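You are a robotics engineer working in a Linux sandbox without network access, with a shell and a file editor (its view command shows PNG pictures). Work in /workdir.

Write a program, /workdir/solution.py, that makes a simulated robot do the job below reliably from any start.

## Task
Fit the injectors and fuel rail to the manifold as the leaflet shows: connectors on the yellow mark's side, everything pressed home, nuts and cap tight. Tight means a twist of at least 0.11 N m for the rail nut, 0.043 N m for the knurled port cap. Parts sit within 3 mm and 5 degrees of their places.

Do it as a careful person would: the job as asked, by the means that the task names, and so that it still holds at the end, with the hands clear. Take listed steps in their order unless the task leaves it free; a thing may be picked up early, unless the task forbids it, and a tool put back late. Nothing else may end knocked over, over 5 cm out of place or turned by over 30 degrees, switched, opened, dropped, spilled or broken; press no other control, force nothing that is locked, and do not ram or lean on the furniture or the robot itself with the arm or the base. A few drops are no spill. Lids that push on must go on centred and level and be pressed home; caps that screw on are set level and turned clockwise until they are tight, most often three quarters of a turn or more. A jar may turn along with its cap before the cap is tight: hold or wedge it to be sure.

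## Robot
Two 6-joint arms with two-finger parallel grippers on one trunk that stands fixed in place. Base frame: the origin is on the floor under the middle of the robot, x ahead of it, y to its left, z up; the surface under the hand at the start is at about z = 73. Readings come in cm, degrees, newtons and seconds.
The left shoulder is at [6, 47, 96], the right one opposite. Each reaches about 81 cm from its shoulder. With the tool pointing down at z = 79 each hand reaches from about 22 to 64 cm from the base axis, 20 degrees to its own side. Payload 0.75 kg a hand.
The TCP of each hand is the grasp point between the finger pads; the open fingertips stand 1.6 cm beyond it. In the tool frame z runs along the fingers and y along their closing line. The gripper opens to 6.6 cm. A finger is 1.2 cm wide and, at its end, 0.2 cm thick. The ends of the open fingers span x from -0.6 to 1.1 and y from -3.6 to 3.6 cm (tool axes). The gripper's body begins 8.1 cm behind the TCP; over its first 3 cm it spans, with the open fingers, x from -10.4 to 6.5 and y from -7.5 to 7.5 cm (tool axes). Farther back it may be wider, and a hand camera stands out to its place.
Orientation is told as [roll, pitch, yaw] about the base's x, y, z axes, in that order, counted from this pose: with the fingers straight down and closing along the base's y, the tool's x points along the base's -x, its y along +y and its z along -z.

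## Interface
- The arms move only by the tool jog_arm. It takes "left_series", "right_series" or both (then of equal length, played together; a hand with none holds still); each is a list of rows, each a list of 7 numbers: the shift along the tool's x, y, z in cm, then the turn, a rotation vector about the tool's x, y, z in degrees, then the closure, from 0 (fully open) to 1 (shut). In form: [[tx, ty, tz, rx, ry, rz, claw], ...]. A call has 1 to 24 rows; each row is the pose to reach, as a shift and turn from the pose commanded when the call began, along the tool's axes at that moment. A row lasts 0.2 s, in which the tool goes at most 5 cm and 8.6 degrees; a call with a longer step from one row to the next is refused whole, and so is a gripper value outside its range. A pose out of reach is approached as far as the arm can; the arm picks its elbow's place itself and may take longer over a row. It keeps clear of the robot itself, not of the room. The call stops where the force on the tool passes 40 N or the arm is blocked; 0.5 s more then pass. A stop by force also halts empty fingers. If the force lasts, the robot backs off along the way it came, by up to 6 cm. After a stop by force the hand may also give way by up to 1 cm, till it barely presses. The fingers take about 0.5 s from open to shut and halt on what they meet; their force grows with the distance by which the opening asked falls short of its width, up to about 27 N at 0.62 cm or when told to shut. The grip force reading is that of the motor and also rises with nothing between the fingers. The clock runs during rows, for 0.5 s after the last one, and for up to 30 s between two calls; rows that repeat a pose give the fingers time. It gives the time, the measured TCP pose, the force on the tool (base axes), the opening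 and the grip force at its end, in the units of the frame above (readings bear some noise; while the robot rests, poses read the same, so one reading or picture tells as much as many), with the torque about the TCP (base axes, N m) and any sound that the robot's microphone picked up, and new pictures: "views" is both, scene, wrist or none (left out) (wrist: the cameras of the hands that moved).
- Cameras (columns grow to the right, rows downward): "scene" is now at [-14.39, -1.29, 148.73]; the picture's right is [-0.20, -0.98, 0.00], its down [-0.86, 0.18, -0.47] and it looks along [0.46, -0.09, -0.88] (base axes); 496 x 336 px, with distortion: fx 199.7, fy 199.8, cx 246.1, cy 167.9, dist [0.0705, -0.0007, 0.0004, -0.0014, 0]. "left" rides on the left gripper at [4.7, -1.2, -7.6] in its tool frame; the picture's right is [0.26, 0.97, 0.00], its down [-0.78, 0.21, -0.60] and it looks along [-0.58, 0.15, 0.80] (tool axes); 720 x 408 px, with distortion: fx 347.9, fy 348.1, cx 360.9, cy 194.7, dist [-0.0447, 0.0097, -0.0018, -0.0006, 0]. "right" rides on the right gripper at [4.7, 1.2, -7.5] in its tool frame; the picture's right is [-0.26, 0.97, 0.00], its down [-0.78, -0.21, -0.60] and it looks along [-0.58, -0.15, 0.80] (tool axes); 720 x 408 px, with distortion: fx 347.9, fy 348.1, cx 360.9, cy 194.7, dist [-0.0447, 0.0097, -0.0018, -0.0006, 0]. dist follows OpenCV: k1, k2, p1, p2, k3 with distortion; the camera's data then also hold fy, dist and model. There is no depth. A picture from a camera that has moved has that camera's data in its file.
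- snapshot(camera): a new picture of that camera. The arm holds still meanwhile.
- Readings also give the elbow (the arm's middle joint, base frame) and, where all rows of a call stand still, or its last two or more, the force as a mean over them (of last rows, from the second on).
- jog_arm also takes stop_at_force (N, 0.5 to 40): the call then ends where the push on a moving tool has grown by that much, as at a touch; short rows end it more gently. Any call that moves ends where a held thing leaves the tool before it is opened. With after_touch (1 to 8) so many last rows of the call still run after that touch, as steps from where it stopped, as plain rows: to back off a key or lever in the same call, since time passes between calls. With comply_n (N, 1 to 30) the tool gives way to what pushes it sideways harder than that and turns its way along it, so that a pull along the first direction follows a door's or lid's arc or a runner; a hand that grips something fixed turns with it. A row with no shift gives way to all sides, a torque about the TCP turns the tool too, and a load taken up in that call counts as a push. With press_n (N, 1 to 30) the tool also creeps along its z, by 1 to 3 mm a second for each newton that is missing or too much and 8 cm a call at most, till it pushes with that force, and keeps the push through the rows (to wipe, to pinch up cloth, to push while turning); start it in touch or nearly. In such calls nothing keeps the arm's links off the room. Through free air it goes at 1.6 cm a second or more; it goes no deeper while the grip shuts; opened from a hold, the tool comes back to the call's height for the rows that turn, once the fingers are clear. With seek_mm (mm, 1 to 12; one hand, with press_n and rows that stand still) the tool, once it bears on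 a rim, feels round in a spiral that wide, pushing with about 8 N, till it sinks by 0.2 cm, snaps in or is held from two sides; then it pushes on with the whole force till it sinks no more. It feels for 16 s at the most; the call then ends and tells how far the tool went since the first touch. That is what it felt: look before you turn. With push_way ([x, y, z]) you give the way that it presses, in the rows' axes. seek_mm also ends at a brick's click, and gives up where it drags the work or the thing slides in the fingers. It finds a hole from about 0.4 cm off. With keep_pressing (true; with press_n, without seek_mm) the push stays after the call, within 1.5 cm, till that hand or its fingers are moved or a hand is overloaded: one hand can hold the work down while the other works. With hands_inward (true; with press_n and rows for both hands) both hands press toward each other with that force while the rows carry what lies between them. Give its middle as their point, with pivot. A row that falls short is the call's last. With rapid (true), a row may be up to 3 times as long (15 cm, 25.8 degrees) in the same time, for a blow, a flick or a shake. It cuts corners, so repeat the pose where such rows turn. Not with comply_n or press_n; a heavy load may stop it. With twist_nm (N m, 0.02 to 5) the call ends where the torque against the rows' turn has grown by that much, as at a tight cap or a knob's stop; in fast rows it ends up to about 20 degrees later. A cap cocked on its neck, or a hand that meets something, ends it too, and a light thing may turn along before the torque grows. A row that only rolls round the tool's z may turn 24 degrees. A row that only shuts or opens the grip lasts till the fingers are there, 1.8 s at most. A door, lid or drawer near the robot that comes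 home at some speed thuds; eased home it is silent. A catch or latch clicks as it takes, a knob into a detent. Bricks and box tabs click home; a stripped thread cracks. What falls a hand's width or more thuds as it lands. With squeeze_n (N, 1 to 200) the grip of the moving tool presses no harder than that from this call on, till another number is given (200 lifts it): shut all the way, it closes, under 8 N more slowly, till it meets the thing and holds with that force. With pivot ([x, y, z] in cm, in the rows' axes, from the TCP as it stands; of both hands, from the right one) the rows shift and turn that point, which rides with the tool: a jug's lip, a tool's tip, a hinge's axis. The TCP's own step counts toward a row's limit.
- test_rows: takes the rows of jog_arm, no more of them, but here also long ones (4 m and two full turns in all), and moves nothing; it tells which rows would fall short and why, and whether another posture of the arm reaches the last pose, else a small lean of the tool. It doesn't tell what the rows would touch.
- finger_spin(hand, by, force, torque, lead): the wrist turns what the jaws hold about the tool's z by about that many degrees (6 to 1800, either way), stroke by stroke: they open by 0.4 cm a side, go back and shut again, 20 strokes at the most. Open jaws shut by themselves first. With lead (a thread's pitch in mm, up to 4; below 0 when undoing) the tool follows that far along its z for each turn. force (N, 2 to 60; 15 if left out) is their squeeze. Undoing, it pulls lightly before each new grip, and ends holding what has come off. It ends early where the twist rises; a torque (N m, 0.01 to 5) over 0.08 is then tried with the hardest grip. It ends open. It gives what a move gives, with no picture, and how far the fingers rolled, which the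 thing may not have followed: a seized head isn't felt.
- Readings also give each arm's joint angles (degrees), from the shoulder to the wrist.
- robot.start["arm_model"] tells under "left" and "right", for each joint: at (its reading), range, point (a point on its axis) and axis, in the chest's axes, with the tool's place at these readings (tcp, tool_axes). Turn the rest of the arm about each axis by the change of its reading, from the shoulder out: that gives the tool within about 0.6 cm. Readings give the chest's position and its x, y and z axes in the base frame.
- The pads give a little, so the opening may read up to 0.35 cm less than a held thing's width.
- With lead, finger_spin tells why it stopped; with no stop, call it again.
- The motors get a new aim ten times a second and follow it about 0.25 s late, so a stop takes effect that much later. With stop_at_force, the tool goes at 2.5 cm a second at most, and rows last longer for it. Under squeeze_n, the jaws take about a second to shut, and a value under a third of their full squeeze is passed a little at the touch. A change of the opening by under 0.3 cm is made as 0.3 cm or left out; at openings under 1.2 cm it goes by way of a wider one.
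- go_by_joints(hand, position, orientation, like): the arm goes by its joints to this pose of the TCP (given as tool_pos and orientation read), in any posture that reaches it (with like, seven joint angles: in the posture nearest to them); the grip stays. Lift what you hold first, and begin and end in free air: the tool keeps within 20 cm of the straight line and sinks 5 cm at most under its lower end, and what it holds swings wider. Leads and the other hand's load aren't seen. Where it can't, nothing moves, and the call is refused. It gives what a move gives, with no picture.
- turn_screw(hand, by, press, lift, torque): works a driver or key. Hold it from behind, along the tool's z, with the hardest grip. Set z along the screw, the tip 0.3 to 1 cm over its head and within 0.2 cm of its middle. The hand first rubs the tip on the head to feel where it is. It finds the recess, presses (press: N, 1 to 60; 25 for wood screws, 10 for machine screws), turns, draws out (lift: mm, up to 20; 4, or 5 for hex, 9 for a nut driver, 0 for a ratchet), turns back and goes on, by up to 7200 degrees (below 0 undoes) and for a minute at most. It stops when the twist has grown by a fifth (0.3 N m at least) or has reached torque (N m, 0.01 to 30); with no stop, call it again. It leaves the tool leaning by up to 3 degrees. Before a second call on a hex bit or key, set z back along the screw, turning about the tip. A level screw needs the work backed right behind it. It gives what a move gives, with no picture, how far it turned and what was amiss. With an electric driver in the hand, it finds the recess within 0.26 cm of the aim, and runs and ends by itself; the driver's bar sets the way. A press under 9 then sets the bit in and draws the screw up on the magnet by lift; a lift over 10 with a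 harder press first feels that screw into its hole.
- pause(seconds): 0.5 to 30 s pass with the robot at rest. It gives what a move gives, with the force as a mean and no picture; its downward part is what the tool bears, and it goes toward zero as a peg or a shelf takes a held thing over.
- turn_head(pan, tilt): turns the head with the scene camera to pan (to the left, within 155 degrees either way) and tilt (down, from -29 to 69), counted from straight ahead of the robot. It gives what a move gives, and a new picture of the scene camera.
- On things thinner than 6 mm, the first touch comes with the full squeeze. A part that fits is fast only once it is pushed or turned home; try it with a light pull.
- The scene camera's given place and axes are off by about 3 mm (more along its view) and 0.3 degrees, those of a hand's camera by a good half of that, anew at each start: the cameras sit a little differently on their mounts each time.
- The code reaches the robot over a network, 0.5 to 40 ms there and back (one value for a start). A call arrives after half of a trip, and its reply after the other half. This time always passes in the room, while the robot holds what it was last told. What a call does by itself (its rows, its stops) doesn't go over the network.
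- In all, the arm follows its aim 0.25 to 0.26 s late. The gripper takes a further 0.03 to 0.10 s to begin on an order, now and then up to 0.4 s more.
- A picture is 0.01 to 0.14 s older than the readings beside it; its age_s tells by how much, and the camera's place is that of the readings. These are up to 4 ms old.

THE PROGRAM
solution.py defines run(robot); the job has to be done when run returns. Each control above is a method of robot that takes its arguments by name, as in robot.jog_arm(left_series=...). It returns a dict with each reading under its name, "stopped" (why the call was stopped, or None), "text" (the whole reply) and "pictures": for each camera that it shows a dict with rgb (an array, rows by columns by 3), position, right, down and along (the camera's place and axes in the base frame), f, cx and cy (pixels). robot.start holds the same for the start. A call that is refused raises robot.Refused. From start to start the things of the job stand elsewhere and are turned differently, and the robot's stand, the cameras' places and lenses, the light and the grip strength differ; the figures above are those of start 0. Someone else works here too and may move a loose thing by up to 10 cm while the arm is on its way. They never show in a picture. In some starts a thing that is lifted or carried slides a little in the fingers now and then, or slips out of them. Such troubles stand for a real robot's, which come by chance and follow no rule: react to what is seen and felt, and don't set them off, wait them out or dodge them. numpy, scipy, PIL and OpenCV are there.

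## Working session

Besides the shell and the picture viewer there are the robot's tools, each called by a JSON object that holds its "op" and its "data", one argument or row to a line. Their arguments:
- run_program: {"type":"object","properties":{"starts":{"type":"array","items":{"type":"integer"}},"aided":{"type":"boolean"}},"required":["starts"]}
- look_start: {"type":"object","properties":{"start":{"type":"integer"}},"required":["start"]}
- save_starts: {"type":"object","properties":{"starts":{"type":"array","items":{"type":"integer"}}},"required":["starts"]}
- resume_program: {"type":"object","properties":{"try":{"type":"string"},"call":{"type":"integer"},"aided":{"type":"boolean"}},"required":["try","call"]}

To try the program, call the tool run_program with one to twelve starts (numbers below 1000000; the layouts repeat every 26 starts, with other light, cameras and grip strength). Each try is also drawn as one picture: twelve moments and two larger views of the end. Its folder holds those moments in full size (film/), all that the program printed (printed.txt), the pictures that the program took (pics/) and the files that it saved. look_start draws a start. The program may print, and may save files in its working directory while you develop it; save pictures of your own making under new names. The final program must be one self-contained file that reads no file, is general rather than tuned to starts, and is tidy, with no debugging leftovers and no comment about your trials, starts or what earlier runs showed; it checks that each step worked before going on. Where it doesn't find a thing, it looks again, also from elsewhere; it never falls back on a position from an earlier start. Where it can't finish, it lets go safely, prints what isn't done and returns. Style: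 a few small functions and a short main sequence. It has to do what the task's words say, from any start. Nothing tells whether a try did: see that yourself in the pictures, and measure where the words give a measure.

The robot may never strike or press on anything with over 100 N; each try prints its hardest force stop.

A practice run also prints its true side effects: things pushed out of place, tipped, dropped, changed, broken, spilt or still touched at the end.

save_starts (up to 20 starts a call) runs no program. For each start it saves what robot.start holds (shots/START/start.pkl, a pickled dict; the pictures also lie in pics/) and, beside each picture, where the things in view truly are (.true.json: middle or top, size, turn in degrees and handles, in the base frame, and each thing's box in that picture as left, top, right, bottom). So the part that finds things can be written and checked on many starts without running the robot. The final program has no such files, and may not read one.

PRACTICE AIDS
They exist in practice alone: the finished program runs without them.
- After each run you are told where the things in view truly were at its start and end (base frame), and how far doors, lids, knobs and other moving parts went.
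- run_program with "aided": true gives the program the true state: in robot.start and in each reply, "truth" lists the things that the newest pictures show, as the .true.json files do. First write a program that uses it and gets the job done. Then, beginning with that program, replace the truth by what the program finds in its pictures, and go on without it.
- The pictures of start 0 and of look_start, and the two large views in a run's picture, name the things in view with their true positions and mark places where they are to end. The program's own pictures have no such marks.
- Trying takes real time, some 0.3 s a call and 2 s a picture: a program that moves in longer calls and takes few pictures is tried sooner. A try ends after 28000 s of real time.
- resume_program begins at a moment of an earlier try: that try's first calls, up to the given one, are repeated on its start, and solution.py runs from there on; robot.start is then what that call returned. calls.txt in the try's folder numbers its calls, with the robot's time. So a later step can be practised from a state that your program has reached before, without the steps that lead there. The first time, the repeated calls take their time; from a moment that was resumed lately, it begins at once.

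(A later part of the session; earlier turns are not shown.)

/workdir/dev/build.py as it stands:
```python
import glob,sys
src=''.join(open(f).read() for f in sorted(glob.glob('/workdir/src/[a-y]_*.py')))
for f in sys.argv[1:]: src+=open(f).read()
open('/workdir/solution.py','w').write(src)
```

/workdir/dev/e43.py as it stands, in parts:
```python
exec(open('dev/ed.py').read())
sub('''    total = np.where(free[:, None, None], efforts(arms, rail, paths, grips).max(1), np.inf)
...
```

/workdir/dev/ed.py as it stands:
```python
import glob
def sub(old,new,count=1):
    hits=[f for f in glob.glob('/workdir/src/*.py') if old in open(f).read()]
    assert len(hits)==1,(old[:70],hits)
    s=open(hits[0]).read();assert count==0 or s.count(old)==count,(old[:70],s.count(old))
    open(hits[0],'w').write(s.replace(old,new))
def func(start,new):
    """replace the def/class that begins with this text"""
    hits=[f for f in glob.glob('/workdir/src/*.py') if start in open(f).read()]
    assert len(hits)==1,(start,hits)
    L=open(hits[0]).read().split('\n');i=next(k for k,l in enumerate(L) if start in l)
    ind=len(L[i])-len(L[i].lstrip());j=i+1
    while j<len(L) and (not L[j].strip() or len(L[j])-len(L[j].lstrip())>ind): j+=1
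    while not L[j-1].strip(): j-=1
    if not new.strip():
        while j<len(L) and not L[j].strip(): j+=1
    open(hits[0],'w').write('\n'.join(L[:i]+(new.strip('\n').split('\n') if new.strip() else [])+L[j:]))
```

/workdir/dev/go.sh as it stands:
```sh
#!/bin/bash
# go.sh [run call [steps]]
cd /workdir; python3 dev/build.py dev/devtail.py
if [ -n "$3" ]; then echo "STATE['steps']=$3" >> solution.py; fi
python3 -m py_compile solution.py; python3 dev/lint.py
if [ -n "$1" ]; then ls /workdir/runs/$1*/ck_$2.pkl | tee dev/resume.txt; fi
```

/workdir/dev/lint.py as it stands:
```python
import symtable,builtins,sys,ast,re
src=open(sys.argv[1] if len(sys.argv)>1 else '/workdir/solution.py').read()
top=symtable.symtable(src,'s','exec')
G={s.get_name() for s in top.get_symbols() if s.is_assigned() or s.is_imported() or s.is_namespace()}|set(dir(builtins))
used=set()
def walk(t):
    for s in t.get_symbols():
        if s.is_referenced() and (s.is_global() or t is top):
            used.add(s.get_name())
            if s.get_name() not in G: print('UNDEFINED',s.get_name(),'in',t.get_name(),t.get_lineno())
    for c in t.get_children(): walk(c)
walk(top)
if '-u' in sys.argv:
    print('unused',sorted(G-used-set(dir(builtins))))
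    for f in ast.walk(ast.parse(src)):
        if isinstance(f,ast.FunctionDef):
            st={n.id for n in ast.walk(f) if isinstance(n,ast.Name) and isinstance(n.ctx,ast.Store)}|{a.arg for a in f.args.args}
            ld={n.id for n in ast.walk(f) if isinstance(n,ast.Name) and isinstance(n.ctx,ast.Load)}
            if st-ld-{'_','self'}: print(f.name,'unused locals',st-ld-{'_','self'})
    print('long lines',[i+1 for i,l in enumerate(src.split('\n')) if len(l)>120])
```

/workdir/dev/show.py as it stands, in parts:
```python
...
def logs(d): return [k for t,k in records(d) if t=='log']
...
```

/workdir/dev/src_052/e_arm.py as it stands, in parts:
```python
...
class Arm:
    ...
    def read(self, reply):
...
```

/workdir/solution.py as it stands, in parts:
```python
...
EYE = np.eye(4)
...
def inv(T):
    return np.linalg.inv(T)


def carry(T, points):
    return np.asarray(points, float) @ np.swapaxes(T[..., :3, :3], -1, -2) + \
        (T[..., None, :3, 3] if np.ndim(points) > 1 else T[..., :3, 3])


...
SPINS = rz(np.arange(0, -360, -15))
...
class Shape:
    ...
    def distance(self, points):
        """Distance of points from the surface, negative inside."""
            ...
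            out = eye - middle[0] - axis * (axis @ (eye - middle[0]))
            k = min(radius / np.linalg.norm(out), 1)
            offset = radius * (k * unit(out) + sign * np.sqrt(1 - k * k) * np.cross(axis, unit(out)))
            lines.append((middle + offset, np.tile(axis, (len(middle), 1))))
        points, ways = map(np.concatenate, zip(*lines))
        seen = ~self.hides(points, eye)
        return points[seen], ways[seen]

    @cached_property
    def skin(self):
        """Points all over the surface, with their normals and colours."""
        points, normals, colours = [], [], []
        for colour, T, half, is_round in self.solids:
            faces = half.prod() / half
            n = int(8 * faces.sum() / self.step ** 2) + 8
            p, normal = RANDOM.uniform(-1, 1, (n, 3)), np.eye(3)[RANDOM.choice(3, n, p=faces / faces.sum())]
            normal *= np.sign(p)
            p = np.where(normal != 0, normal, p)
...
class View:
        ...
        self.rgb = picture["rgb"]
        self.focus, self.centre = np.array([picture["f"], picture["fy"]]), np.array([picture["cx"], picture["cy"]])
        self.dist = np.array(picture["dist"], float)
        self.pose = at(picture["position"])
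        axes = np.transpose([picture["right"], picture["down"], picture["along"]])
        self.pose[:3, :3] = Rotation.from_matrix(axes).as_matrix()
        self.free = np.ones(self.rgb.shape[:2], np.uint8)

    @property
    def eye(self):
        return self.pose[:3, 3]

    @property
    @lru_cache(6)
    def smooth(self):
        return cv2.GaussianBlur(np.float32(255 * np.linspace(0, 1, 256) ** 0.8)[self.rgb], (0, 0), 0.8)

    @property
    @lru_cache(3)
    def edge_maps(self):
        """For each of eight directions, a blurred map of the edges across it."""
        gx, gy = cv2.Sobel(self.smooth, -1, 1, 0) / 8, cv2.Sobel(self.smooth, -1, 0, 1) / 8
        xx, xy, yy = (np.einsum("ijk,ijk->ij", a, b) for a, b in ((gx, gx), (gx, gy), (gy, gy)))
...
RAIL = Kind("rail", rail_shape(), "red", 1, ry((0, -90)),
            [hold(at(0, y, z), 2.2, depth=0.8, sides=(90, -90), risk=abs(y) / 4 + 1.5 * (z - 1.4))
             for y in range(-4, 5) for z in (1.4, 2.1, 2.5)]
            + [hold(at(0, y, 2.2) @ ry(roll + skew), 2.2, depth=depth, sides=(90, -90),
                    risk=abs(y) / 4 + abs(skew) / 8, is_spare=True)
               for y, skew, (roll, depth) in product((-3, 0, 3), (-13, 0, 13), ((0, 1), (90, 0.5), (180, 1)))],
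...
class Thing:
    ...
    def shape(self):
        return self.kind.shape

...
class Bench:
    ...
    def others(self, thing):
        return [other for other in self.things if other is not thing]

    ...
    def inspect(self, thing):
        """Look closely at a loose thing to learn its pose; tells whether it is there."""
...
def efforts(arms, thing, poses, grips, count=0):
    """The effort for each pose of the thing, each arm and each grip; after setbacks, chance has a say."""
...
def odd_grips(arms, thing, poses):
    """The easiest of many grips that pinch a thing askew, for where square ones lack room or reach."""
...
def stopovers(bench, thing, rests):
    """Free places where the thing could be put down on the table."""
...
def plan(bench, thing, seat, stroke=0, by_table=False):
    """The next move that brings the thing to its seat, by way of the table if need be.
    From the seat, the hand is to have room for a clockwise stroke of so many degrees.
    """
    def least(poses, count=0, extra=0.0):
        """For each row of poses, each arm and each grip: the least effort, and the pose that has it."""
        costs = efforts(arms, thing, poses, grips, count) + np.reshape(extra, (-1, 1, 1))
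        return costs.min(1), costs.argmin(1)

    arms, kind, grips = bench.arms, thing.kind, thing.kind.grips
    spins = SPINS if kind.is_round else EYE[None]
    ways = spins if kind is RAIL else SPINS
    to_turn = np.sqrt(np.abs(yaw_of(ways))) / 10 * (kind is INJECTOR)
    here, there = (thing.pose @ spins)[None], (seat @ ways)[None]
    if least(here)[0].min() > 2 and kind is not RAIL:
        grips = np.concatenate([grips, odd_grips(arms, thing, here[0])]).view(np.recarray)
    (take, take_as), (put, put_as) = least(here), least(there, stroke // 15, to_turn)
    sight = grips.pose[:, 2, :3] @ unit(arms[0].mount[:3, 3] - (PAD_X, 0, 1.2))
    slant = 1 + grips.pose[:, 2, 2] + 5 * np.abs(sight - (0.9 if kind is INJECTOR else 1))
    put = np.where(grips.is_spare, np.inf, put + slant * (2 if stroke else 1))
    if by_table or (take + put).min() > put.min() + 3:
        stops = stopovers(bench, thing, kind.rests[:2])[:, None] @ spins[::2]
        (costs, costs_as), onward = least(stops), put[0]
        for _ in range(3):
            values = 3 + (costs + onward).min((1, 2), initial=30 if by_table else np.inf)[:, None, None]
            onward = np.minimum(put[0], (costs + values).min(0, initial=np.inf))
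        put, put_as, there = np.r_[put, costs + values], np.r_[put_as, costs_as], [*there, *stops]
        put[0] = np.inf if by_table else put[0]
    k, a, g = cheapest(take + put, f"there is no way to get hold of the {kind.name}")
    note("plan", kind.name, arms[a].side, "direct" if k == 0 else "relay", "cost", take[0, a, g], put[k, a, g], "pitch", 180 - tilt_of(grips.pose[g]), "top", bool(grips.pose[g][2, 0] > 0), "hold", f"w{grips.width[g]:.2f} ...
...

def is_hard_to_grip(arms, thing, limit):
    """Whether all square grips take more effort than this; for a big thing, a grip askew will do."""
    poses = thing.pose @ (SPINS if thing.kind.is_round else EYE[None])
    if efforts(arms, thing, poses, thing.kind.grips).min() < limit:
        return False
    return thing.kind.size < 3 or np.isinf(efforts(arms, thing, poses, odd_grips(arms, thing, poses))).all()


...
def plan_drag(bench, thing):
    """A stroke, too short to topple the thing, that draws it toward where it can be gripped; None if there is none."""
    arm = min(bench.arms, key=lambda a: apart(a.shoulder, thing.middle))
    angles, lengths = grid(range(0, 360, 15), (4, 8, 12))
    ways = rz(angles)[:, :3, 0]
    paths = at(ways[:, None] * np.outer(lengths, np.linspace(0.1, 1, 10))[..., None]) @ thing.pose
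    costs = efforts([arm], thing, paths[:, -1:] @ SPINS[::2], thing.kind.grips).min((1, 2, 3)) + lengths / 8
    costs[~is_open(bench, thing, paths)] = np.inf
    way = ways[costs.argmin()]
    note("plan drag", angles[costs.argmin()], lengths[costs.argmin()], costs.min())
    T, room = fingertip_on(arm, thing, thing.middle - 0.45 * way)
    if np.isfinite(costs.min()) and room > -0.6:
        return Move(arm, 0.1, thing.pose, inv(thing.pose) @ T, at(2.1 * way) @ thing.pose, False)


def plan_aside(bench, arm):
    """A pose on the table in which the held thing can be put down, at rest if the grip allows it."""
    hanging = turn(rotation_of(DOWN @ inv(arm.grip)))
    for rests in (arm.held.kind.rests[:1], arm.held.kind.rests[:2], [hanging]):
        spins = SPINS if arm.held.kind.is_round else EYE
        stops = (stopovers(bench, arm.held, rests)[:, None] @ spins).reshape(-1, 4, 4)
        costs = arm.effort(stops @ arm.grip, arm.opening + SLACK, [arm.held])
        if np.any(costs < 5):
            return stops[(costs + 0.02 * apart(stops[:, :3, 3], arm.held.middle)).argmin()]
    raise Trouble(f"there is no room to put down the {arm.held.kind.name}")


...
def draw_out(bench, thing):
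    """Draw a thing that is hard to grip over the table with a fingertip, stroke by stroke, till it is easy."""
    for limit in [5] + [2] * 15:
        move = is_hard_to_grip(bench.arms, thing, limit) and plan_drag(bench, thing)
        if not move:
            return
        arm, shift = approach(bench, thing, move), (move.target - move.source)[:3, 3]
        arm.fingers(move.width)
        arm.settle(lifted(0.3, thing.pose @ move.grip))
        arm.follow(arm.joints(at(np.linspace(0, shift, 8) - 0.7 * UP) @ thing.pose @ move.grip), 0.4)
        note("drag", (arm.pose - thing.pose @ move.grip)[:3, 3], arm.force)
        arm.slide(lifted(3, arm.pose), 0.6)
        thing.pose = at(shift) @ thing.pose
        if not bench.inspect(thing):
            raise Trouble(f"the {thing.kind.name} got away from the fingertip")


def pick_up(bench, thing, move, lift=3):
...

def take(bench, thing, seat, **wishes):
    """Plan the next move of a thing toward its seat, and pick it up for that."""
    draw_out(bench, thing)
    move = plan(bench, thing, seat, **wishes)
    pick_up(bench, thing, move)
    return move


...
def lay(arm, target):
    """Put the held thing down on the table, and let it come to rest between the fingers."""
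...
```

```bash
cd /workdir; grep -e overview -e 'find ' -e inspect -e 'plan ' -e TROUBLE -e DONE runs/049_start116/notes.txt | cut -c1-180 | head -44; sed -n '/^\[32[0-9]\]/,/^\[37[0-9]\] D/p' runs/049_start110/notes.txt | cut -c1-160 | head -30
```

```text
[3] overview [ 42.45 -24.92  73.  ] 0.7 [ 65.12 -21.13  73.03]
[135] find rail missing 0 [0.52]
[135] find board missing 0 [0.52]
[135] find regulator missing 0 [0.4]
[135] find injector missing 0 [0.41 0.4  0.38 0.46]
[135] find seal missing 0 [0.08 0.52 0.48 0.49 0.47]
[135] find spacer missing 0 [0.71 0.73]
[135] find nut missing 0 [0.45 0.39]
[135] find cap missing 0 [0.   0.09 0.6 ]
[141] inspect seal [0.63] [27.51 -2.94 73.1 ] 0.6 | true [26.8, -2.9] z [73.0, 74.1] tilt 0 yaw 178 mine-true [ 0.7 -0.   0.1]
[141] plan seal right direct cost 0.0 1.54 pitch 22.5 top True hold w1.85s0.0
[157] TROUBLE the seal slipped from the fingers
[166] inspect seal [0.57] [36.3  17.11 72.95] 0.3 | true [35.9, 17.0] z [73.0, 74.1] tilt 0 yaw -18 mine-true [ 0.4  0.1 -0. ]
[166] plan seal left relay cost 0.0 4.55 pitch 7.5 top False hold w1.85s0.0
[196] inspect seal [0.56] [34.25  4.15 72.99] 0.24 | true [33.7, 4.1] z [73.0, 74.1] tilt 0 yaw -89 mine-true [0.5 0.  0. ]
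[196] plan seal right direct cost 0.01 1.54 pitch 22.5 top True hold w1.85s0.0
[252] DONE seal | true [41.5, -13.1] z [76.8, 77.9] tilt 0 yaw -137 mine-true [0.8 0.2 0. ]
[260] inspect seal [0.59] [31.86 16.58 72.95] 0.42 | true [31.5, 16.6] z [73.0, 74.1] tilt 0 yaw -177 mine-true [ 0.4 -0.  -0. ]
[260] plan seal right direct cost 0.73 1.87 pitch 37.5 top True hold w1.85s0.0
[316] DONE seal | true [41.5, -21.0] z [76.8, 77.9] tilt 0 yaw -98 mine-true [0.9 0.1 0. ]
[323] inspect seal [0.59] [66.4  21.82 72.86] 0.07 | true [66.0, 21.4] z [73.0, 74.1] tilt 0 yaw -75 mine-true [ 0.4  0.4 -0.1]
[323] plan seal left relay cost 0.37 4.54 pitch 37.5 top False hold w1.85s0.0
[351] inspect seal [0.58] [35.83  3.66 72.94] 0.05 | true [35.3, 3.6] z [73.0, 74.1] tilt 0 yaw -77 mine-true [ 0.5  0.1 -0. ]
[351] plan seal right direct cost 0.03 1.54 pitch 22.5 top True hold w1.85s0.0
[407] DONE seal | true [41.5, -29.1] z [76.8, 77.9] tilt 0 yaw -155 mine-true [1.  0.2 0. ]
[413] inspect seal [0.04 0.04 0.04] [35.96 -8.12 82.57] 32.04 | true [44.4, 3.8] z [73.0, 74.1] tilt 180 yaw -44 mine-true [ -8.6 -11.8   9.3]
[422] find seal missing 0 [0.06 0.44]
[428] inspect seal [0.42] [44.89  3.98 73.08] 0.67 | true [44.4, 3.8] z [73.0, 74.1] tilt 180 yaw -44 mine-true [0.5 0.2 0.1]
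[428] plan seal right direct cost 11.48 1.54 pitch 22.5 top True hold w1.85s0.0
[440] TROUBLE the right hand is held up
[447] inspect seal [0.48] [45.76  4.4  73.05] 0.55 | true [45.2, 4.2] z [73.0, 74.1] tilt 180 yaw -47 mine-true [0.6 0.2 0.1]
[447] plan seal left relay cost 11.38 4.66 pitch 21.21 top True hold w1.85s0.0
[461] TROUBLE the left hand is held up
[468] inspect seal [0.   0.05 0.02] [45.78  4.7  73.93] 0.49 | true [45.7, 3.7] z [73.0, 74.2] tilt 179 yaw -42 mine-true [ 0.1  0.7 -0.2]
[477] find seal missing 1 [ 0. -1.  0. -1.]
[535] find seal missing 0 [0.   0.03 0.17 0.08 0.15 0.07 0.09 0.03 0.07 0.18]
[541] inspect seal [0.01 0.   0.  ] [ 33.39 -43.3   74.52] 64.53 | true [41.5, -29.1] z [76.8, 77.9] tilt 0 yaw -155 mine-true [ -9.  -14.8  -3.3]
[550] find seal missing 1 [0.03 0.03]
[550] find seal missing 1 [0.   0.07 0.04 0.09 0.17 0.   0.06 0.06 0.08 0.09]
[550] TROUBLE no loose seal was found
[609] find seal missing 1 [0.05 0.09 0.04 0.09]
[609] TROUBLE no loose seal was found
[662] find seal missing 1 [0. 0.]
[662] TROUBLE no loose seal was found
[321] settle [0.12 0.03]
[322] shut 1.72 4.2 [ 0.06 -0.06  0.04] [-0.06  0.16  0.28]
[325] in hand 0.94 [-0.05  0.03 -0.18] [-0.25 -0.83  0.05]
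[325]    in hand 0 | true [32.4, 21.4] z [76.3, 77.5] tilt 1 yaw 104 mine-true [-0.4  0.4 -0.2]
[330] in hand 0.9 [-0.02  0.   -0.1 ] [0.38 0.01 0.01]
[330]    in hand 1 | true [41.5, -13.7] z [79.6, 80.7] tilt 1 yaw 147 mine-true [-0.   0.4 -0.3]
[330] manifold 0.68 [ 0.    0.01 -0.14] [ 0.34 -0.03  0.11]
[333] settle [0.28 0.05]
[335] in hand 0.89 [-0.01  0.01 -0.04] [ 0.06 -0.46  0.26]
[335]    in hand 1 | true [41.5, -14.0] z [78.5, 79.6] tilt 1 yaw 148 mine-true [-0.   0.4 -0.4]
[335] manifold 0.65 [-0.02  0.02 -0.12] [ 0.21 -0.04  0.07]
[336] settle [0.06]
[339] in hand 0.89 [-0.01 -0.   -0.03] [ 0.3  -0.17 -0.03]
[339]    in hand 0 | true [41.4, -14.0] z [77.5, 78.6] tilt 1 yaw 147 mine-true [ 0.   0.4 -0.5]
[339] lowered [-0.01 -0.03  0.44] [-6.3 16.3  5.6]
[344] push 6.0 [ 2.  5.  9. 14.] [0.13 0.31 0.39 0.39] [ 0.08 -0.01] [-0.6  3.4 19.6]
[347]    ! jog_arm stopped in row 4 (left hand): the force on the tool passed its limit at 40 N (the readings are from after the stop); 
[347] TROUBLE the left arm was stopped: stopped in row 4 (left hand): the force on the tool passed its limit at 40 N (the readings are from after the stop); the
[347] CHECKPOINT trouble cpu 72
[348]    ! jog_arm stopped in row 2 (left hand): the force on the tool passed its limit at 40 N (the readings are from after the stop); 
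[354] manifold 0.66 [-0.01  0.01 -0.03] [ 0.07 -0.28 -0.09]
[354] before press | true [41.6, -14.0] z [76.8, 78.3] tilt 11 yaw 146 mine-true [-0.2  0.5 -0.3]
[358] settle [0.15 0.02]
[364] push 5.5 [ 6. 12. 18. 20. 32.] [0.26 0.52 0.6  0.61 0.63] [-0.05  0.13] [ 0.5  0.2 37.2]
[365] pressed -0.26 tilt 8.07
[373] manifold 0.72 [-0.02  0.06 -0.08] [ 0.04 -0.29 -0.06]
[373] manifold 0.71 [ 0.03 -0.02 -0.05] [ 0.49 -0.06  0.16]
[373] check seat seal True 2 0.91 0.71 [ 0.05 -0.   -0.07] 1 -0.0 | true [41.5, -14.0] z [76.8, 77.9] tilt 0 yaw 145 mine-true [-0.   0.5 -0.1]
[373] DONE seal | true [41.5, -14.0] z [76.8, 77.9] tilt 0 yaw 145 mine-true [-0.1  0.5  0. ]
```

```bash
cd /workdir; cat > dev/t124.py <<'E'
exec(open('/workdir/dev/show.py').read().split("if __name__")[0])
d,a,b=sys.argv[1],int(sys.argv[2]),int(sys.argv[3])
for n,name,kw,rep,extra in logs(d):
    if a<=n<=b and name=='jog_arm':
        s='left' if 'left_series' in kw else 'right'
        print(n,len(kw[s+'_series']),np.array(kw[s+'_series'][-1]).round(1),rep[s+'_tool_pos'],rep[s+'_joint angles'],rep[s+'_contact_force'],rep[s+'_wrist_torque'],rep[s+'_grip_width'],(rep['stopped'] or '')[:20])
E
python3 dev/t124.py 049_start110 335 350; grep "plan seal" runs/049_start110/notes.txt; dev/go.sh 049_start116 407 1
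```

```text
336 4 [-0.5  0.2  0.4 -0.4  0.6  0.2  1. ] [39.13, -14.73, 79.37] [66.6, 60.6, 0.0, 54.8, -43.7, 25.3, -134.7] [-7.1, 17.6, 5.2] [-0.2, -0.06, -0.18] 1.72 
337 6 [-0.3  0.1  0.3 -0.  -0.   0.   1. ] [39.14, -14.7, 78.93] [66.6, 61.1, 0.0, 54.4, -43.4, 25.3, -135.0] [-7.0, 16.3, 5.8] [-0.04, 0.1, 0.02] 1.72 
340 4 [ 0. -0. -0. -0. -0.  0.  1.] [39.18, -14.68, 78.83] [66.5, 61.2, 0.0, 54.4, -43.3, 25.3, -135.0] [-6.5, 15.3, 6.3] [0.25, -0.11, 0.12] 1.52 
341 3 [-1.4  0.   0.6  0.2 -1.5 -0.   1. ] [39.19, -14.69, 78.71] [66.6, 61.3, 0.0, 54.5, -44.0, 25.2, -134.3] [-3.8, 9.5, 8.0] [-0.17, -0.1, -0.12] 1.52 
342 3 [-1.4 -0.   0.6  0.2 -1.5 -0.   1. ] [39.22, -14.72, 78.52] [66.5, 61.6, 0.0, 54.4, -44.0, 24.8, -134.1] [-0.9, 1.5, 11.3] [0.05, -0.07, 0.14] 1.48 
343 3 [-1.4 -0.   0.6  0.3 -1.5 -0.   1. ] [39.24, -14.7, 78.44] [66.4, 61.7, 0.0, 54.3, -43.8, 24.8, -134.5] [-0.3, 6.0, 15.3] [-0.55, -0.12, -0.34] 1.48 
344 3 [-1.3 -0.   0.5  0.3 -1.5 -0.   1. ] [39.25, -14.69, 78.43] [66.4, 61.7, 0.0, 54.2, -43.3, 24.8, -135.1] [-0.6, 3.4, 19.6] [-0.47, -0.18, -0.26] 1.44 
345 3 [ 5.2  0.1 -2.4 -1.1  6.2  0.   1. ] [39.22, -14.75, 78.37] [66.5, 61.9, 0.0, 54.0, -43.9, 25.0, -134.4] [-1.7, 2.7, 1.8] [0.01, -0.08, 0.04] 1.48 
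346 4 [ 0.   0.  -0.   0.   0.   0.   0.6] [39.21, -14.76, 78.36] [66.5, 61.9, 0.0, 54.0, -43.9, 24.9, -134.5] [2.1, -5.1, 0.2] [0.27, 0.1, 0.23] 1.52 
347 4 [ 3.3 -0.7 -2.9  0.5  0.6 -0.3  0.6] [39.2, -14.73, 78.37] [66.4, 61.8, 0.0, 54.1, -43.1, 24.8, -135.4] [4.1, -6.8, -3.8] [0.12, 0.11, 0.06] 1.52 stopped in row 4 (le
348 2 [ 1.7 -0.4 -1.5  0.2  0.3 -0.2  0.6] [39.2, -14.71, 78.36] [66.3, 61.8, 0.0, 54.1, -42.0, 24.7, -136.6] [4.6, -6.7, -3.6] [0.15, 0.1, 0.09] 1.52 stopped in row 2 (le
349 2 [ 1.7 -0.4 -1.5  0.2  0.3 -0.2  0.6] [39.19, -14.55, 79.43] [66.3, 60.3, 0.0, 54.7, -40.5, 25.8, -138.4] [7.5, -20.5, -10.3] [-0.15, -0.04, -0.2] 2.57 
350 17 [ -5.4 -41.2 -26.6  41.1  -1.2 -97.5   0. ] [55.08, 27.63, 99.89] [28.7, 16.6, 0.0, 85.8, -24.5, 52.6, -83.2] [13.8, -7.7, 0.2] [-0.08, -0.22, -0.18] 6.55 
[174] plan seal left direct cost 0.0 1.55 pitch 22.5 top True hold w1.85s0.0
[245] plan seal left direct cost 0.0 1.78 pitch 30.0 top True hold w1.85s0.0
[311] plan seal left direct cost 0.28 2.84 pitch 45.0 top True hold w1.85s0.0
[381] plan seal left relay cost 0.3 4.58 pitch 22.5 top False hold w1.85s0.0
[409] plan seal right direct cost 0.03 1.55 pitch 22.5 top True hold w1.85s0.0
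/workdir/runs/049_start116/ck_407.pkl
```

{"op": "resume_program", "data": {
  "try": "049_start116",
  "call": 407,
  "aided": true
}}

```text
start 116: the program ran to its end; ended at 1621 s after 539 calls; force stops 0; side effects: none; picture: runs/053_start116/film.png
truly, at the start (base frame, cm): orange injector seal middle [26.8, -2.9, 73.5], turned 178.0 degrees; orange injector seal middle [31.5, 16.6, 73.5], turned -177.0 degrees; orange injector seal middle [66.0, 21.4, 73.5], turned -75.0 degrees; orange injector seal middle [35.9, 17.0, 73.5], turned -18.0 degrees; rail spacer middle [32.7, -58.4, 74.2], turned 179.0 degrees; rail spacer middle [38.7, -46.5, 74.2], turned -66.0 degrees; red fuel rail middle [29.6, -33.7, 75.3], turned -101.0 degrees; tested injector middle [26.2, 4.2, 73.9], turned 3.0 degrees; tested injector middle [42.5, 6.1, 73.9], turned -171.0 degrees; tested injector middle [32.1, -7.8, 73.9], turned -31.0 degrees; tested injector middle [53.7, -5.2, 73.9], turned -129.0 degrees; rail nut middle [43.2, -42.9, 73.5], turned -159.0 degrees; rail nut middle [57.9, -25.5, 73.5], turned 84.0 degrees; pressure regulator middle [50.2, 22.9, 75.1], turned -180.0 degrees; drilled board middle [48.0, 7.5, 74.2], turned -90.0 degrees
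truly, at the end (base frame, cm): orange injector seal middle [45.7, 3.0, 73.7], turned -38.0 degrees; orange injector seal middle [41.5, -21.0, 77.3], turned -98.0 degrees; rail spacer middle [32.7, -58.4, 74.2], turned 179.0 degrees; rail spacer middle [38.7, -46.5, 74.2], turned -66.0 degrees; red fuel rail middle [29.6, -33.7, 75.3], turned -101.0 degrees; tested injector middle [25.9, -5.6, 73.9], turned -168.0 degrees; tested injector middle [44.1, 5.1, 73.9], turned -173.0 degrees; tested injector middle [32.1, -7.8, 73.9], turned -31.0 degrees; tested injector middle [53.7, -5.2, 73.9], turned -129.0 degrees; rail nut middle [43.2, -42.9, 73.5], turned -159.0 degrees; pressure regulator middle [50.2, 22.9, 75.1], turned -180.0 degrees; knurled port cap middle [49.8, -56.3, 73.8], turned -130.0 degrees
Trouble: the fingers missed the seal
Trouble: the left hand is held up
Trouble: the left hand is held up
Trouble: the fingers missed the seal
Trouble: no loose seal was found
Trouble: no loose seal was found
Trouble: no loose seal was found
Trouble: no loose seal was found
Trouble: no loose seal was found
Trouble: no loose seal was found
Not fitted: seal, injector, injector, injector, injector, spacer, spacer, rail, nut, nut, regulator, cap
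```

```bash
cd /workdir; grep -v -e CHECKP -e ' settle' -e 'in hand' runs/053_start116/notes.txt | grep '^\[' | cut -c1-170 | head -40
```

```text
[415] inspect seal [0.05 0.02 0.02] [36.33 -8.05 82.89] 32.04 | true [41.5, -13.1] z [76.8, 77.9] tilt 0 yaw -137 mine-true [-5.7  5.1  5.5]
[424] find seal missing 0 [0.1  0.42]
[430] inspect seal [0.41] [44.92  3.98 73.04] 0.09 | true [44.4, 3.8] z [73.0, 74.1] tilt 180 yaw -44 mine-true [0.5 0.2 0.1]
[430] plan drag 0.0 4.0 inf
[430] fingertip 0.22 [ -51.89   46.32   82.14   23.66   31.8  -110.31] [-0.16 -0.4  -0.9 ]
[430] plan seal right relay cost 4.59 8.29 pitch 41.38 top False hold w1.85s1.4
[433] hover 0.68 0.46 [-0.02 -0.    0.07] [0.26 0.12 0.  ]
[436] hover 0.66 0.47 [ 0.01  0.01 -0.  ] [-0.03 -0.25 -0.  ]
[442] UNSETTLED [  0.39 -16.2  -13.5  -11.3    0.17]
[443] width 0.53 1.85
[443] TROUBLE the fingers missed the seal
[452] inspect seal [0.49] [45.18  5.28 73.06] 0.06 | true [44.6, 5.1] z [73.0, 74.1] tilt 180 yaw -39 mine-true [0.6 0.2 0.1]
[452] plan seal left relay cost 1.24 4.6 pitch 22.5 top False hold w1.85s0.0
[456] hover 0.63 0.73 [-0.08 -0.01 -0.1 ] [0.12 0.12 0.  ]
[459] hover 0.62 0.72 [-0.01 -0.    0.  ] [0.02 0.32 0.  ]
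[462] TROUBLE the left hand is held up
[469] inspect seal [0.32] [45.29  4.55 73.02] 0.72 | true [44.7, 4.4] z [73.0, 74.1] tilt 180 yaw -30 mine-true [ 0.6  0.1 -0. ]
[469] plan drag 0.0 4.0 inf
[469] fingertip 0.22 [-50.45  46.2   81.91  18.96  31.86 -98.  ] [-0.18 -0.38 -0.91]
[469] plan seal left relay cost 9.78 4.67 pitch 30.0 top False hold w1.85s0.0
[472] hover 0.58 0.38 [ 0.01  0.02 -0.09] [0.06 0.11 0.  ]
[475] hover 0.53 0.37 [ 0.03  0.01 -0.03] [-0.12  0.06  0.  ]
[478] UNSETTLED [-14.6    0.08]
[480] TROUBLE the left hand is held up
[487] inspect seal [0.32] [45.57  4.43 72.96] 0.05 | true [45.0, 4.3] z [73.0, 74.2] tilt 177 yaw -35 mine-true [ 0.6  0.1 -0.1]
[487] plan drag 0.0 4.0 inf
[487] fingertip 0.21 [-47.56  46.59  80.93  -4.33  31.46  84.6 ] [-0.12  0.38 -0.92]
[487] plan seal left relay cost 10.88 4.75 pitch 20.27 top True hold w1.85s0.1
[491] hover 0.68 0.56 [-0.01 -0.03  0.05] [ 0.08  0.   -0.  ]
[494] hover 0.66 0.62 [-0.   -0.   -0.04] [0.15 0.25 0.  ]
[497] UNSETTLED [-12.1    0.15]
[500] UNSETTLED [-19.2    0.09]
[501] width 0.0 1.85
[501] TROUBLE the fingers missed the seal
[510] inspect seal [0.05 0.06 0.08] [45.63  3.89 73.94] 0.32 | true [45.7, 3.0] z [73.0, 74.4] tilt 174 yaw -38 mine-true [-0.1  1.4 -0.2]
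[519] find seal missing 1 [0.07 0.   0.09 0.03]
[578] find seal missing 1 [ 0.    0.   -1.    0.    0.08 -1.  ]
[578] TROUBLE no loose seal was found
[639] find seal missing 1 [ 0.    0.01 -1.    0.    0.1  -1.  ]
[639] TROUBLE no loose seal was found
```

```bash
cd /workdir; cat > /tmp/e.py <<'E'
exec(open('dev/ed.py').read())
sub('''    @cached_property
    def patch(self):''','''    @property
    def spins(self):
        """The turns about its axis that leave it as it was."""
        return SPINS if self.is_round else EYE[None]

    @cached_property
    def patch(self):''')
sub('''    spins = SPINS if kind.is_round else EYE[None]
    ways = spins if kind is RAIL else SPINS''','''    ways = kind.spins if kind is RAIL else SPINS''')
sub("(thing.pose @ spins)[None]","(thing.pose @ kind.spins)[None]")
sub("[:, None] @ spins[::2]","[:, None] @ kind.spins[::2]")
sub('''        spins = SPINS if arm.held.kind.is_round else EYE
        stops = (stopovers(bench, arm.held, rests)[:, None] @ spins).reshape(-1, 4, 4)''','''        stops = (stopovers(bench, arm.held, rests)[:, None] @ arm.held.kind.spins).reshape(-1, 4, 4)''')
sub("paths[:, -1:] @ SPINS[::2]","paths[:, -1:] @ thing.kind.spins[::2]")
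sub("poses = thing.pose @ (SPINS if thing.kind.is_round else EYE[None])","poses = thing.pose @ thing.kind.spins")
func("def is_hard_to_grip",'''def grip_effort(arms, thing, askew=False):
    """The effort of the easiest grip on a thing where it lies."""
    poses = thing.pose @ thing.kind.spins
    return efforts(arms, thing, poses, odd_grips(arms, thing, poses) if askew else thing.kind.grips).min(initial=np.inf)
''')
sub('''        move = is_hard_to_grip(bench.arms, thing, limit) and plan_drag(bench, thing)
        if not move:
''','''        is_hard = grip_effort(bench.arms, thing) > limit and \\
            (thing.kind.size < 3 or np.isinf(grip_effort(bench.arms, thing, askew=True)))
        move = is_hard and plan_drag(bench, thing)
        if not move:
''')
func("def take",'''def make_room(bench, thing):
    """Move away the loose parts that lie close to a thing which is hard to grip."""
    for other in bench.others(thing):
        is_close = other.shape.distance(carry(inv(other.pose) @ thing.pose, thing.shape.probes)).min() < 2
        if is_close and other.kind.holds and not other.fitted \\
                and grip_effort(bench.arms, thing) + 2 * thing.setbacks > 3.5 and bench.inspect(other) \\
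                and grip_effort(bench.arms, other) < 3.5:
            move = plan(bench, other, other.pose, by_table=True)
            pick_up(bench, other, move)
            lay(move.arm, move.target)


def take(bench, thing, seat, **wishes):
    """Plan the next move of a thing toward its seat, and pick it up for that."""
    make_room(bench, thing)
    draw_out(bench, thing)
    move = plan(bench, thing, seat, **wishes)
    pick_up(bench, thing, move)
    return move
''')
E
python3 /tmp/e.py; dev/go.sh 049_start116 407 1; echo "STATE['limit']=640" >> solution.py
```

```text
/workdir/runs/049_start116/ck_407.pkl
```

{"op": "resume_program", "data": {
  "try": "049_start116",
  "call": 407,
  "aided": true
}}

```text
start 116: the program ran to its end; ended at 799 s after 112 calls; force stops 0; side effects: none; picture: runs/054_start116/film.png
truly, at the start (base frame, cm): orange injector seal middle [26.8, -2.9, 73.5], turned 178.0 degrees; orange injector seal middle [31.5, 16.6, 73.5], turned -177.0 degrees; orange injector seal middle [66.0, 21.4, 73.5], turned -75.0 degrees; orange injector seal middle [35.9, 17.0, 73.5], turned -18.0 degrees; rail spacer middle [32.7, -58.4, 74.2], turned 179.0 degrees; rail spacer middle [38.7, -46.5, 74.2], turned -66.0 degrees; red fuel rail middle [29.6, -33.7, 75.3], turned -101.0 degrees; tested injector middle [26.2, 4.2, 73.9], turned 3.0 degrees; tested injector middle [42.5, 6.1, 73.9], turned -171.0 degrees; tested injector middle [32.1, -7.8, 73.9], turned -31.0 degrees; tested injector middle [53.7, -5.2, 73.9], turned -129.0 degrees; rail nut middle [43.2, -42.9, 73.5], turned -159.0 degrees; rail nut middle [57.9, -25.5, 73.5], turned 84.0 degrees; pressure regulator middle [50.2, 22.9, 75.1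], turned -180.0 degrees; drilled board middle [48.0, 7.5, 74.2], turned -90.0 degrees
truly, at the end (base frame, cm): orange injector seal middle [41.5, -37.0, 77.3], turned 46.0 degrees; orange injector seal middle [41.5, -29.1, 77.3], turned -155.0 degrees; orange injector seal middle [41.5, -13.1, 77.3], turned -137.0 degrees; rail spacer middle [32.7, -58.4, 74.2], turned 179.0 degrees; rail spacer middle [38.7, -46.5, 74.2], turned -66.0 degrees; red fuel rail middle [29.6, -33.7, 75.3], turned -101.0 degrees; tested injector middle [25.9, -5.6, 73.9], turned -168.0 degrees; tested injector middle [34.7, 2.5, 73.9], turned 170.0 degrees; tested injector middle [32.1, -7.8, 73.9], turned -31.0 degrees; tested injector middle [53.7, -5.2, 73.9], turned -129.0 degrees; rail nut middle [43.2, -42.9, 73.5], turned -159.0 degrees; rail nut middle [57.9, -25.5, 73.5], turned 84.0 degrees; pressure regulator middle [50.2, 22.9, 75.1], turned -180.0 degrees; knurled port cap middle [49.8, -56.3, 73.8], turned -130.0 degrees; leaflet middle [73.7, -21.9, 86.3], turned -92.0 degrees
    ~~~~~~~^^^^^^^^^^^^^^^^^^^^^^^^
  File "solution.py", line 2153, in persist
    if STATE['count'] >= STATE.get('skip', 0) + STATE.get('steps', 99): raise SystemError('enough')
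                                                                        ^^^^^^^^^^^^^^^^^^^^^^^^^^^
SystemError: enough
```

```bash
cd /workdir; grep -v -e CHECKP -e ' settle' -e 'in hand' -e hover -e manifold runs/054_start116/notes.txt | grep '^\[' | cut -c1-170 | head -30
```

```text
[415] inspect seal [0.03 0.03 0.04] [35.44 -6.95 82.37] 32.04 
[424] find seal missing 0 [0.   0.37]
[430] inspect seal [0.44] [44.93  4.   73.07] 1.66 | true [44.4, 3.8] z [73.0, 74.1] tilt 180 yaw -44 mine-true [0.5 0.2 0.1]
[436] inspect injector [0.49] [40.45  8.86 73.92] 89.92 | true [42.5, 6.1] z [73.0, 74.7] tilt 90 yaw -172 mine-true [ 0.1 -0.3  0. ]
[436] plan injector left relay cost 0.0 8.48 pitch 97.5 top False hold w0.85s0.0
[447] shut 0.8 32.5 [ 0.02 -0.08  0.05] [-0.01  0.32  0.28]
[461] plan seal right direct cost 0.89 1.66 pitch 30.0 top True hold w1.85s0.0
[474] shut 1.75 2.7 [-0.02 -0.05  0.04] [ 0.05  0.14 -0.58]
[491] lowered [-0.07 -0.01  0.51] [-1.4 -1.   7.5]
[495] push 6.0 [ 4.  9. 15.] [0.18 0.44 0.45] [ 0.04 -0.01] [ 3.7  0.1 20.9]
[501] before press | true [41.5, -37.0] z [77.0, 78.2] tilt 178 yaw 45 mine-true [ 1.1  0.1 -0.3]
[511] push 6.0 [ 9. 10. 18. 21. 22.] [0.07 0.29 0.41 0.5  0.52] [ 0.05 -0.  ] [-3.7  0.  27.9]
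[512] pressed -0.13 tilt 23.93
[519] check seat seal True 2 0.91 0.74 [0.01 0.06 0.01] 2 -0.02 | true [41.5, -37.0] z [76.8, 77.9] tilt 180 yaw 46 mine-true [1.1 0.1 0. ]
[519] DONE seal | true [41.5, -37.0] z [76.8, 77.9] tilt 180 yaw 46 mine-true [1.1 0.1 0. ]
[519] Traceback (most recent call last):
[519] cpu 12.02
```

```bash
cd /workdir; cat dev/endtilt.py; python3 dev/endtilt.py 049 | cut -c1-220; cat dev/t102.py; python3 dev/t102.py 049 | cut -c1-220 | head -40
```

```text
exec(open('/workdir/dev/show.py').read().split("if __name")[0])
for d in sorted(sum([glob.glob(f'/workdir/runs/{b}*') for b in sys.argv[1:]],[])):
    last={}
    for n,nm,kw,rep,extra in logs(d.split('/')[-1]):
        for t in rep.get('truth',[]):
            if t['foot_top_z'][0]>75.9 and t['foot_top_z'][0]<86 and n>1000: last[t['name'].split()[-1],round(t['centre'][0]/2),round(t['centre'][1]/2+.25)]=(n,t['tilt'],t['foot_top_z'])
    N=max([v[0] for v in last.values()],default=0)
    print(d[14:],[(k[0][:3],v[1]) for k,v in sorted(last.items()) if v[0]>N-130 and v[1]>0], sorted({tuple(v[2]) for k,v in last.items() if k[0]=='seal'}))
049_start104 [('sea', 1), ('sea', 1)] [(76.8, 77.9)]
049_start105 [('cap', 1)] [(76.8, 77.9)]
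049_start107 [('cap', 90), ('sea', 180)] [(76.8, 77.9)]
049_start110 [('sea', 1), ('sea', 1)] [(76.8, 77.9)]
049_start113 [('sea', 180), ('sea', 1), ('sea', 1)] [(76.8, 77.9)]
049_start116 [] []
049_start120 [] [(76.8, 77.9)]
049_start18 [('cap', 90), ('sea', 1)] [(76.8, 77.9)]
049_start44 [] [(76.8, 77.9)]
049_start70 [] [(76.8, 77.9)]
049_start96 [('reg', 107), ('sea', 179), ('sea', 1)] [(76.8, 77.9)]
import re,glob,sys,numpy as np
for f in sorted(sum([glob.glob(f'runs/{b}*/notes.txt') for b in sys.argv[1:]],[])):
    seq=[];lean=0
    for l in open(f):
        if 'plan stroke' in l: lean=l.split()[-2]
        m=re.match(r'\[(\d+)\] stroke (\S+) (.*)',l)
        if m:
            g=re.findall(r'\((\S+) w(\S+) M(\S+) d([\d.]+)(\*?)\)',m[3])
            seq.append((float(m[2]),float(g[1][2]),g[1][4]=='*',float(g[-1][0]),float(g[-1][2])))
        if 'DONE' in l and seq:
            first=next((i for i,s in enumerate(seq) if s[2] and s[0]<0.1),len(seq))
            free=[s[1] for s in seq[:max(first-2,1)]]
            print(f[5:16],l.split()[2],lean,'n',len(seq),'false',sum(s[2] for s in seq[:first]),'freemax %.2f'%max(free),'way %.2f'%seq[-1][0],' '.join(f"{s[3]:.0f}{'*' if s[2] else ''}/{s[4]:.2f}" for s in seq[first-2:])[:110]); seq=[]
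049_start10 nut 37.5 n 20 false 0 freemax 0.19 way -0.17 -120/0.19 -118/0.49 -106*/-0.23 -119/0.45
049_start10 nut 7.5 n 20 false 0 freemax 0.09 way -0.07 -120/0.09 -120/0.05 -16*/-0.23 -19*/-0.12 -27*/-0.06
049_start10 cap 0.0 n 11 false 0 freemax 0.02 way 0.00 -120/0.05 -120/0.00 -92*/-0.11 -16*/-0.11 -13*/-0.10
049_start10 nut 37.5 n 37 false 0 freemax 0.31 way -0.09 -60/0.20 -60/0.21 -51*/-0.34 -58/0.57 -25*/0.30
049_start10 nut 15.0 n 21 false 0 freemax 0.13 way -0.10 -120/-0.03 -120/0.02 -10*/-0.02 -9*/-0.08 -11*/-0.04
049_start10 cap 0.0 n 11 false 0 freemax 0.04 way 0.01 -120/-0.02 -120/0.02 -81*/-0.16 -10*/-0.15 -13*/-0.13
049_start10 nut 7.5 n 20 false 0 freemax 0.11 way -0.08 -120/0.05 -120/0.04 -73*/-0.20 -16*/-0.12 -17*/-0.11
049_start10 nut 0.0 n 20 false 0 freemax 0.07 way -0.10 -120/0.02 -120/0.00 -86*/-0.20 -23*/-0.02 -32*/0.00
049_start10 cap 15.0 n 11 false 0 freemax 0.08 way 0.02 -120/0.09 -120/0.06 -45*/-0.12 -13*/-0.15 -8*/-0.13
049_start11 nut 30.0 n 22 false 0 freemax 0.18 way -0.15 -120/0.11 -120/0.10 -20*/-0.01 -20*/-0.12 -21*/-0.04
049_start11 nut 0.0 n 20 false 0 freemax 0.07 way -0.07 -120/0.00 -120/0.10 -64*/-0.13 -6*/0.03 -6*/0.00
049_start11 cap 7.5 n 12 false 0 freemax 0.01 way -0.01 -120/0.03 -119/0.16 -10*/-0.18 -9*/-0.19 -9*/-0.16
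049_start11 nut 45.0 n 38 false 0 freemax 0.19 way -0.12 -60/0.18 -60/0.22 -20*/0.16 -59/0.39 -59/0.42
049_start11 nut 30.0 n 25 false 0 freemax 0.24 way -0.25 -119/0.26 -120/0.28 -21*/0.05 -119/0.23 -22*/0.05 -33*/0.01 -32*/-0.03
049_start11 cap 37.5 n 13 false 0 freemax 0.21 way 0.02 -90/0.18 -90/0.22 -20*/-0.17 -15*/-0.14
049_start12 nut 15.0 n 20 false 0 freemax 0.09 way -0.07 -120/0.09 -120/0.07 -20*/-0.18 -25*/-0.02 -26*/-0.12
049_start12 nut 7.5 n 20 false 0 freemax 0.11 way -0.07 -120/0.04 -120/0.02 -53*/-0.24 -4*/0.07 -3*/0.05
049_start12 cap 0.0 n 11 false 0 freemax 0.06 way 0.01 -120/-0.01 -120/-0.03 -73*/-0.09 -13*/-0.07 -16*/-0.09
049_start18 nut 15.0 n 21 false 0 freemax 0.10 way -0.10 -120/0.09 -120/0.00 -10*/-0.10 -10*/-0.10 -10*/-0.14
049_start18 nut 22.5 n 20 false 0 freemax 0.15 way -0.06 -120/0.13 -119/0.13 -38*/-0.20 -4*/-0.13 -3*/-0.14
049_start18 cap 0.0 n 11 false 0 freemax 0.07 way 0.01 -120/0.01 -120/0.03 -54*/-0.13 -14*/-0.15 -10*/-0.08
049_start44 nut 22.5 n 21 false 0 freemax 0.15 way -0.10 -120/0.07 -120/0.02 -11*/-0.04 -12*/-0.01 -12*/-0.05
049_start44 nut 22.5 n 20 false 0 freemax 0.17 way -0.08 -120/0.10 -120/0.09 -69*/-0.05 -11*/-0.11 -12*/-0.13
049_start70 nut 22.5 n 21 false 0 freemax 0.14 way -0.10 -120/0.12 -120/0.02 -11*/-0.07 -11*/-0.05 -11*/-0.08
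049_start96 nut 22.5 n 20 false 0 freemax 0.14 way -0.07 -120/0.09 -120/0.08 -52*/-0.01 -2*/-0.04 -3*/-0.08
049_start96 nut 22.5 n 20 false 0 freemax 0.22 way -0.10 -120/0.07 -120/0.10 -37*/-0.19 -119/0.31 -3*/-0.01
```

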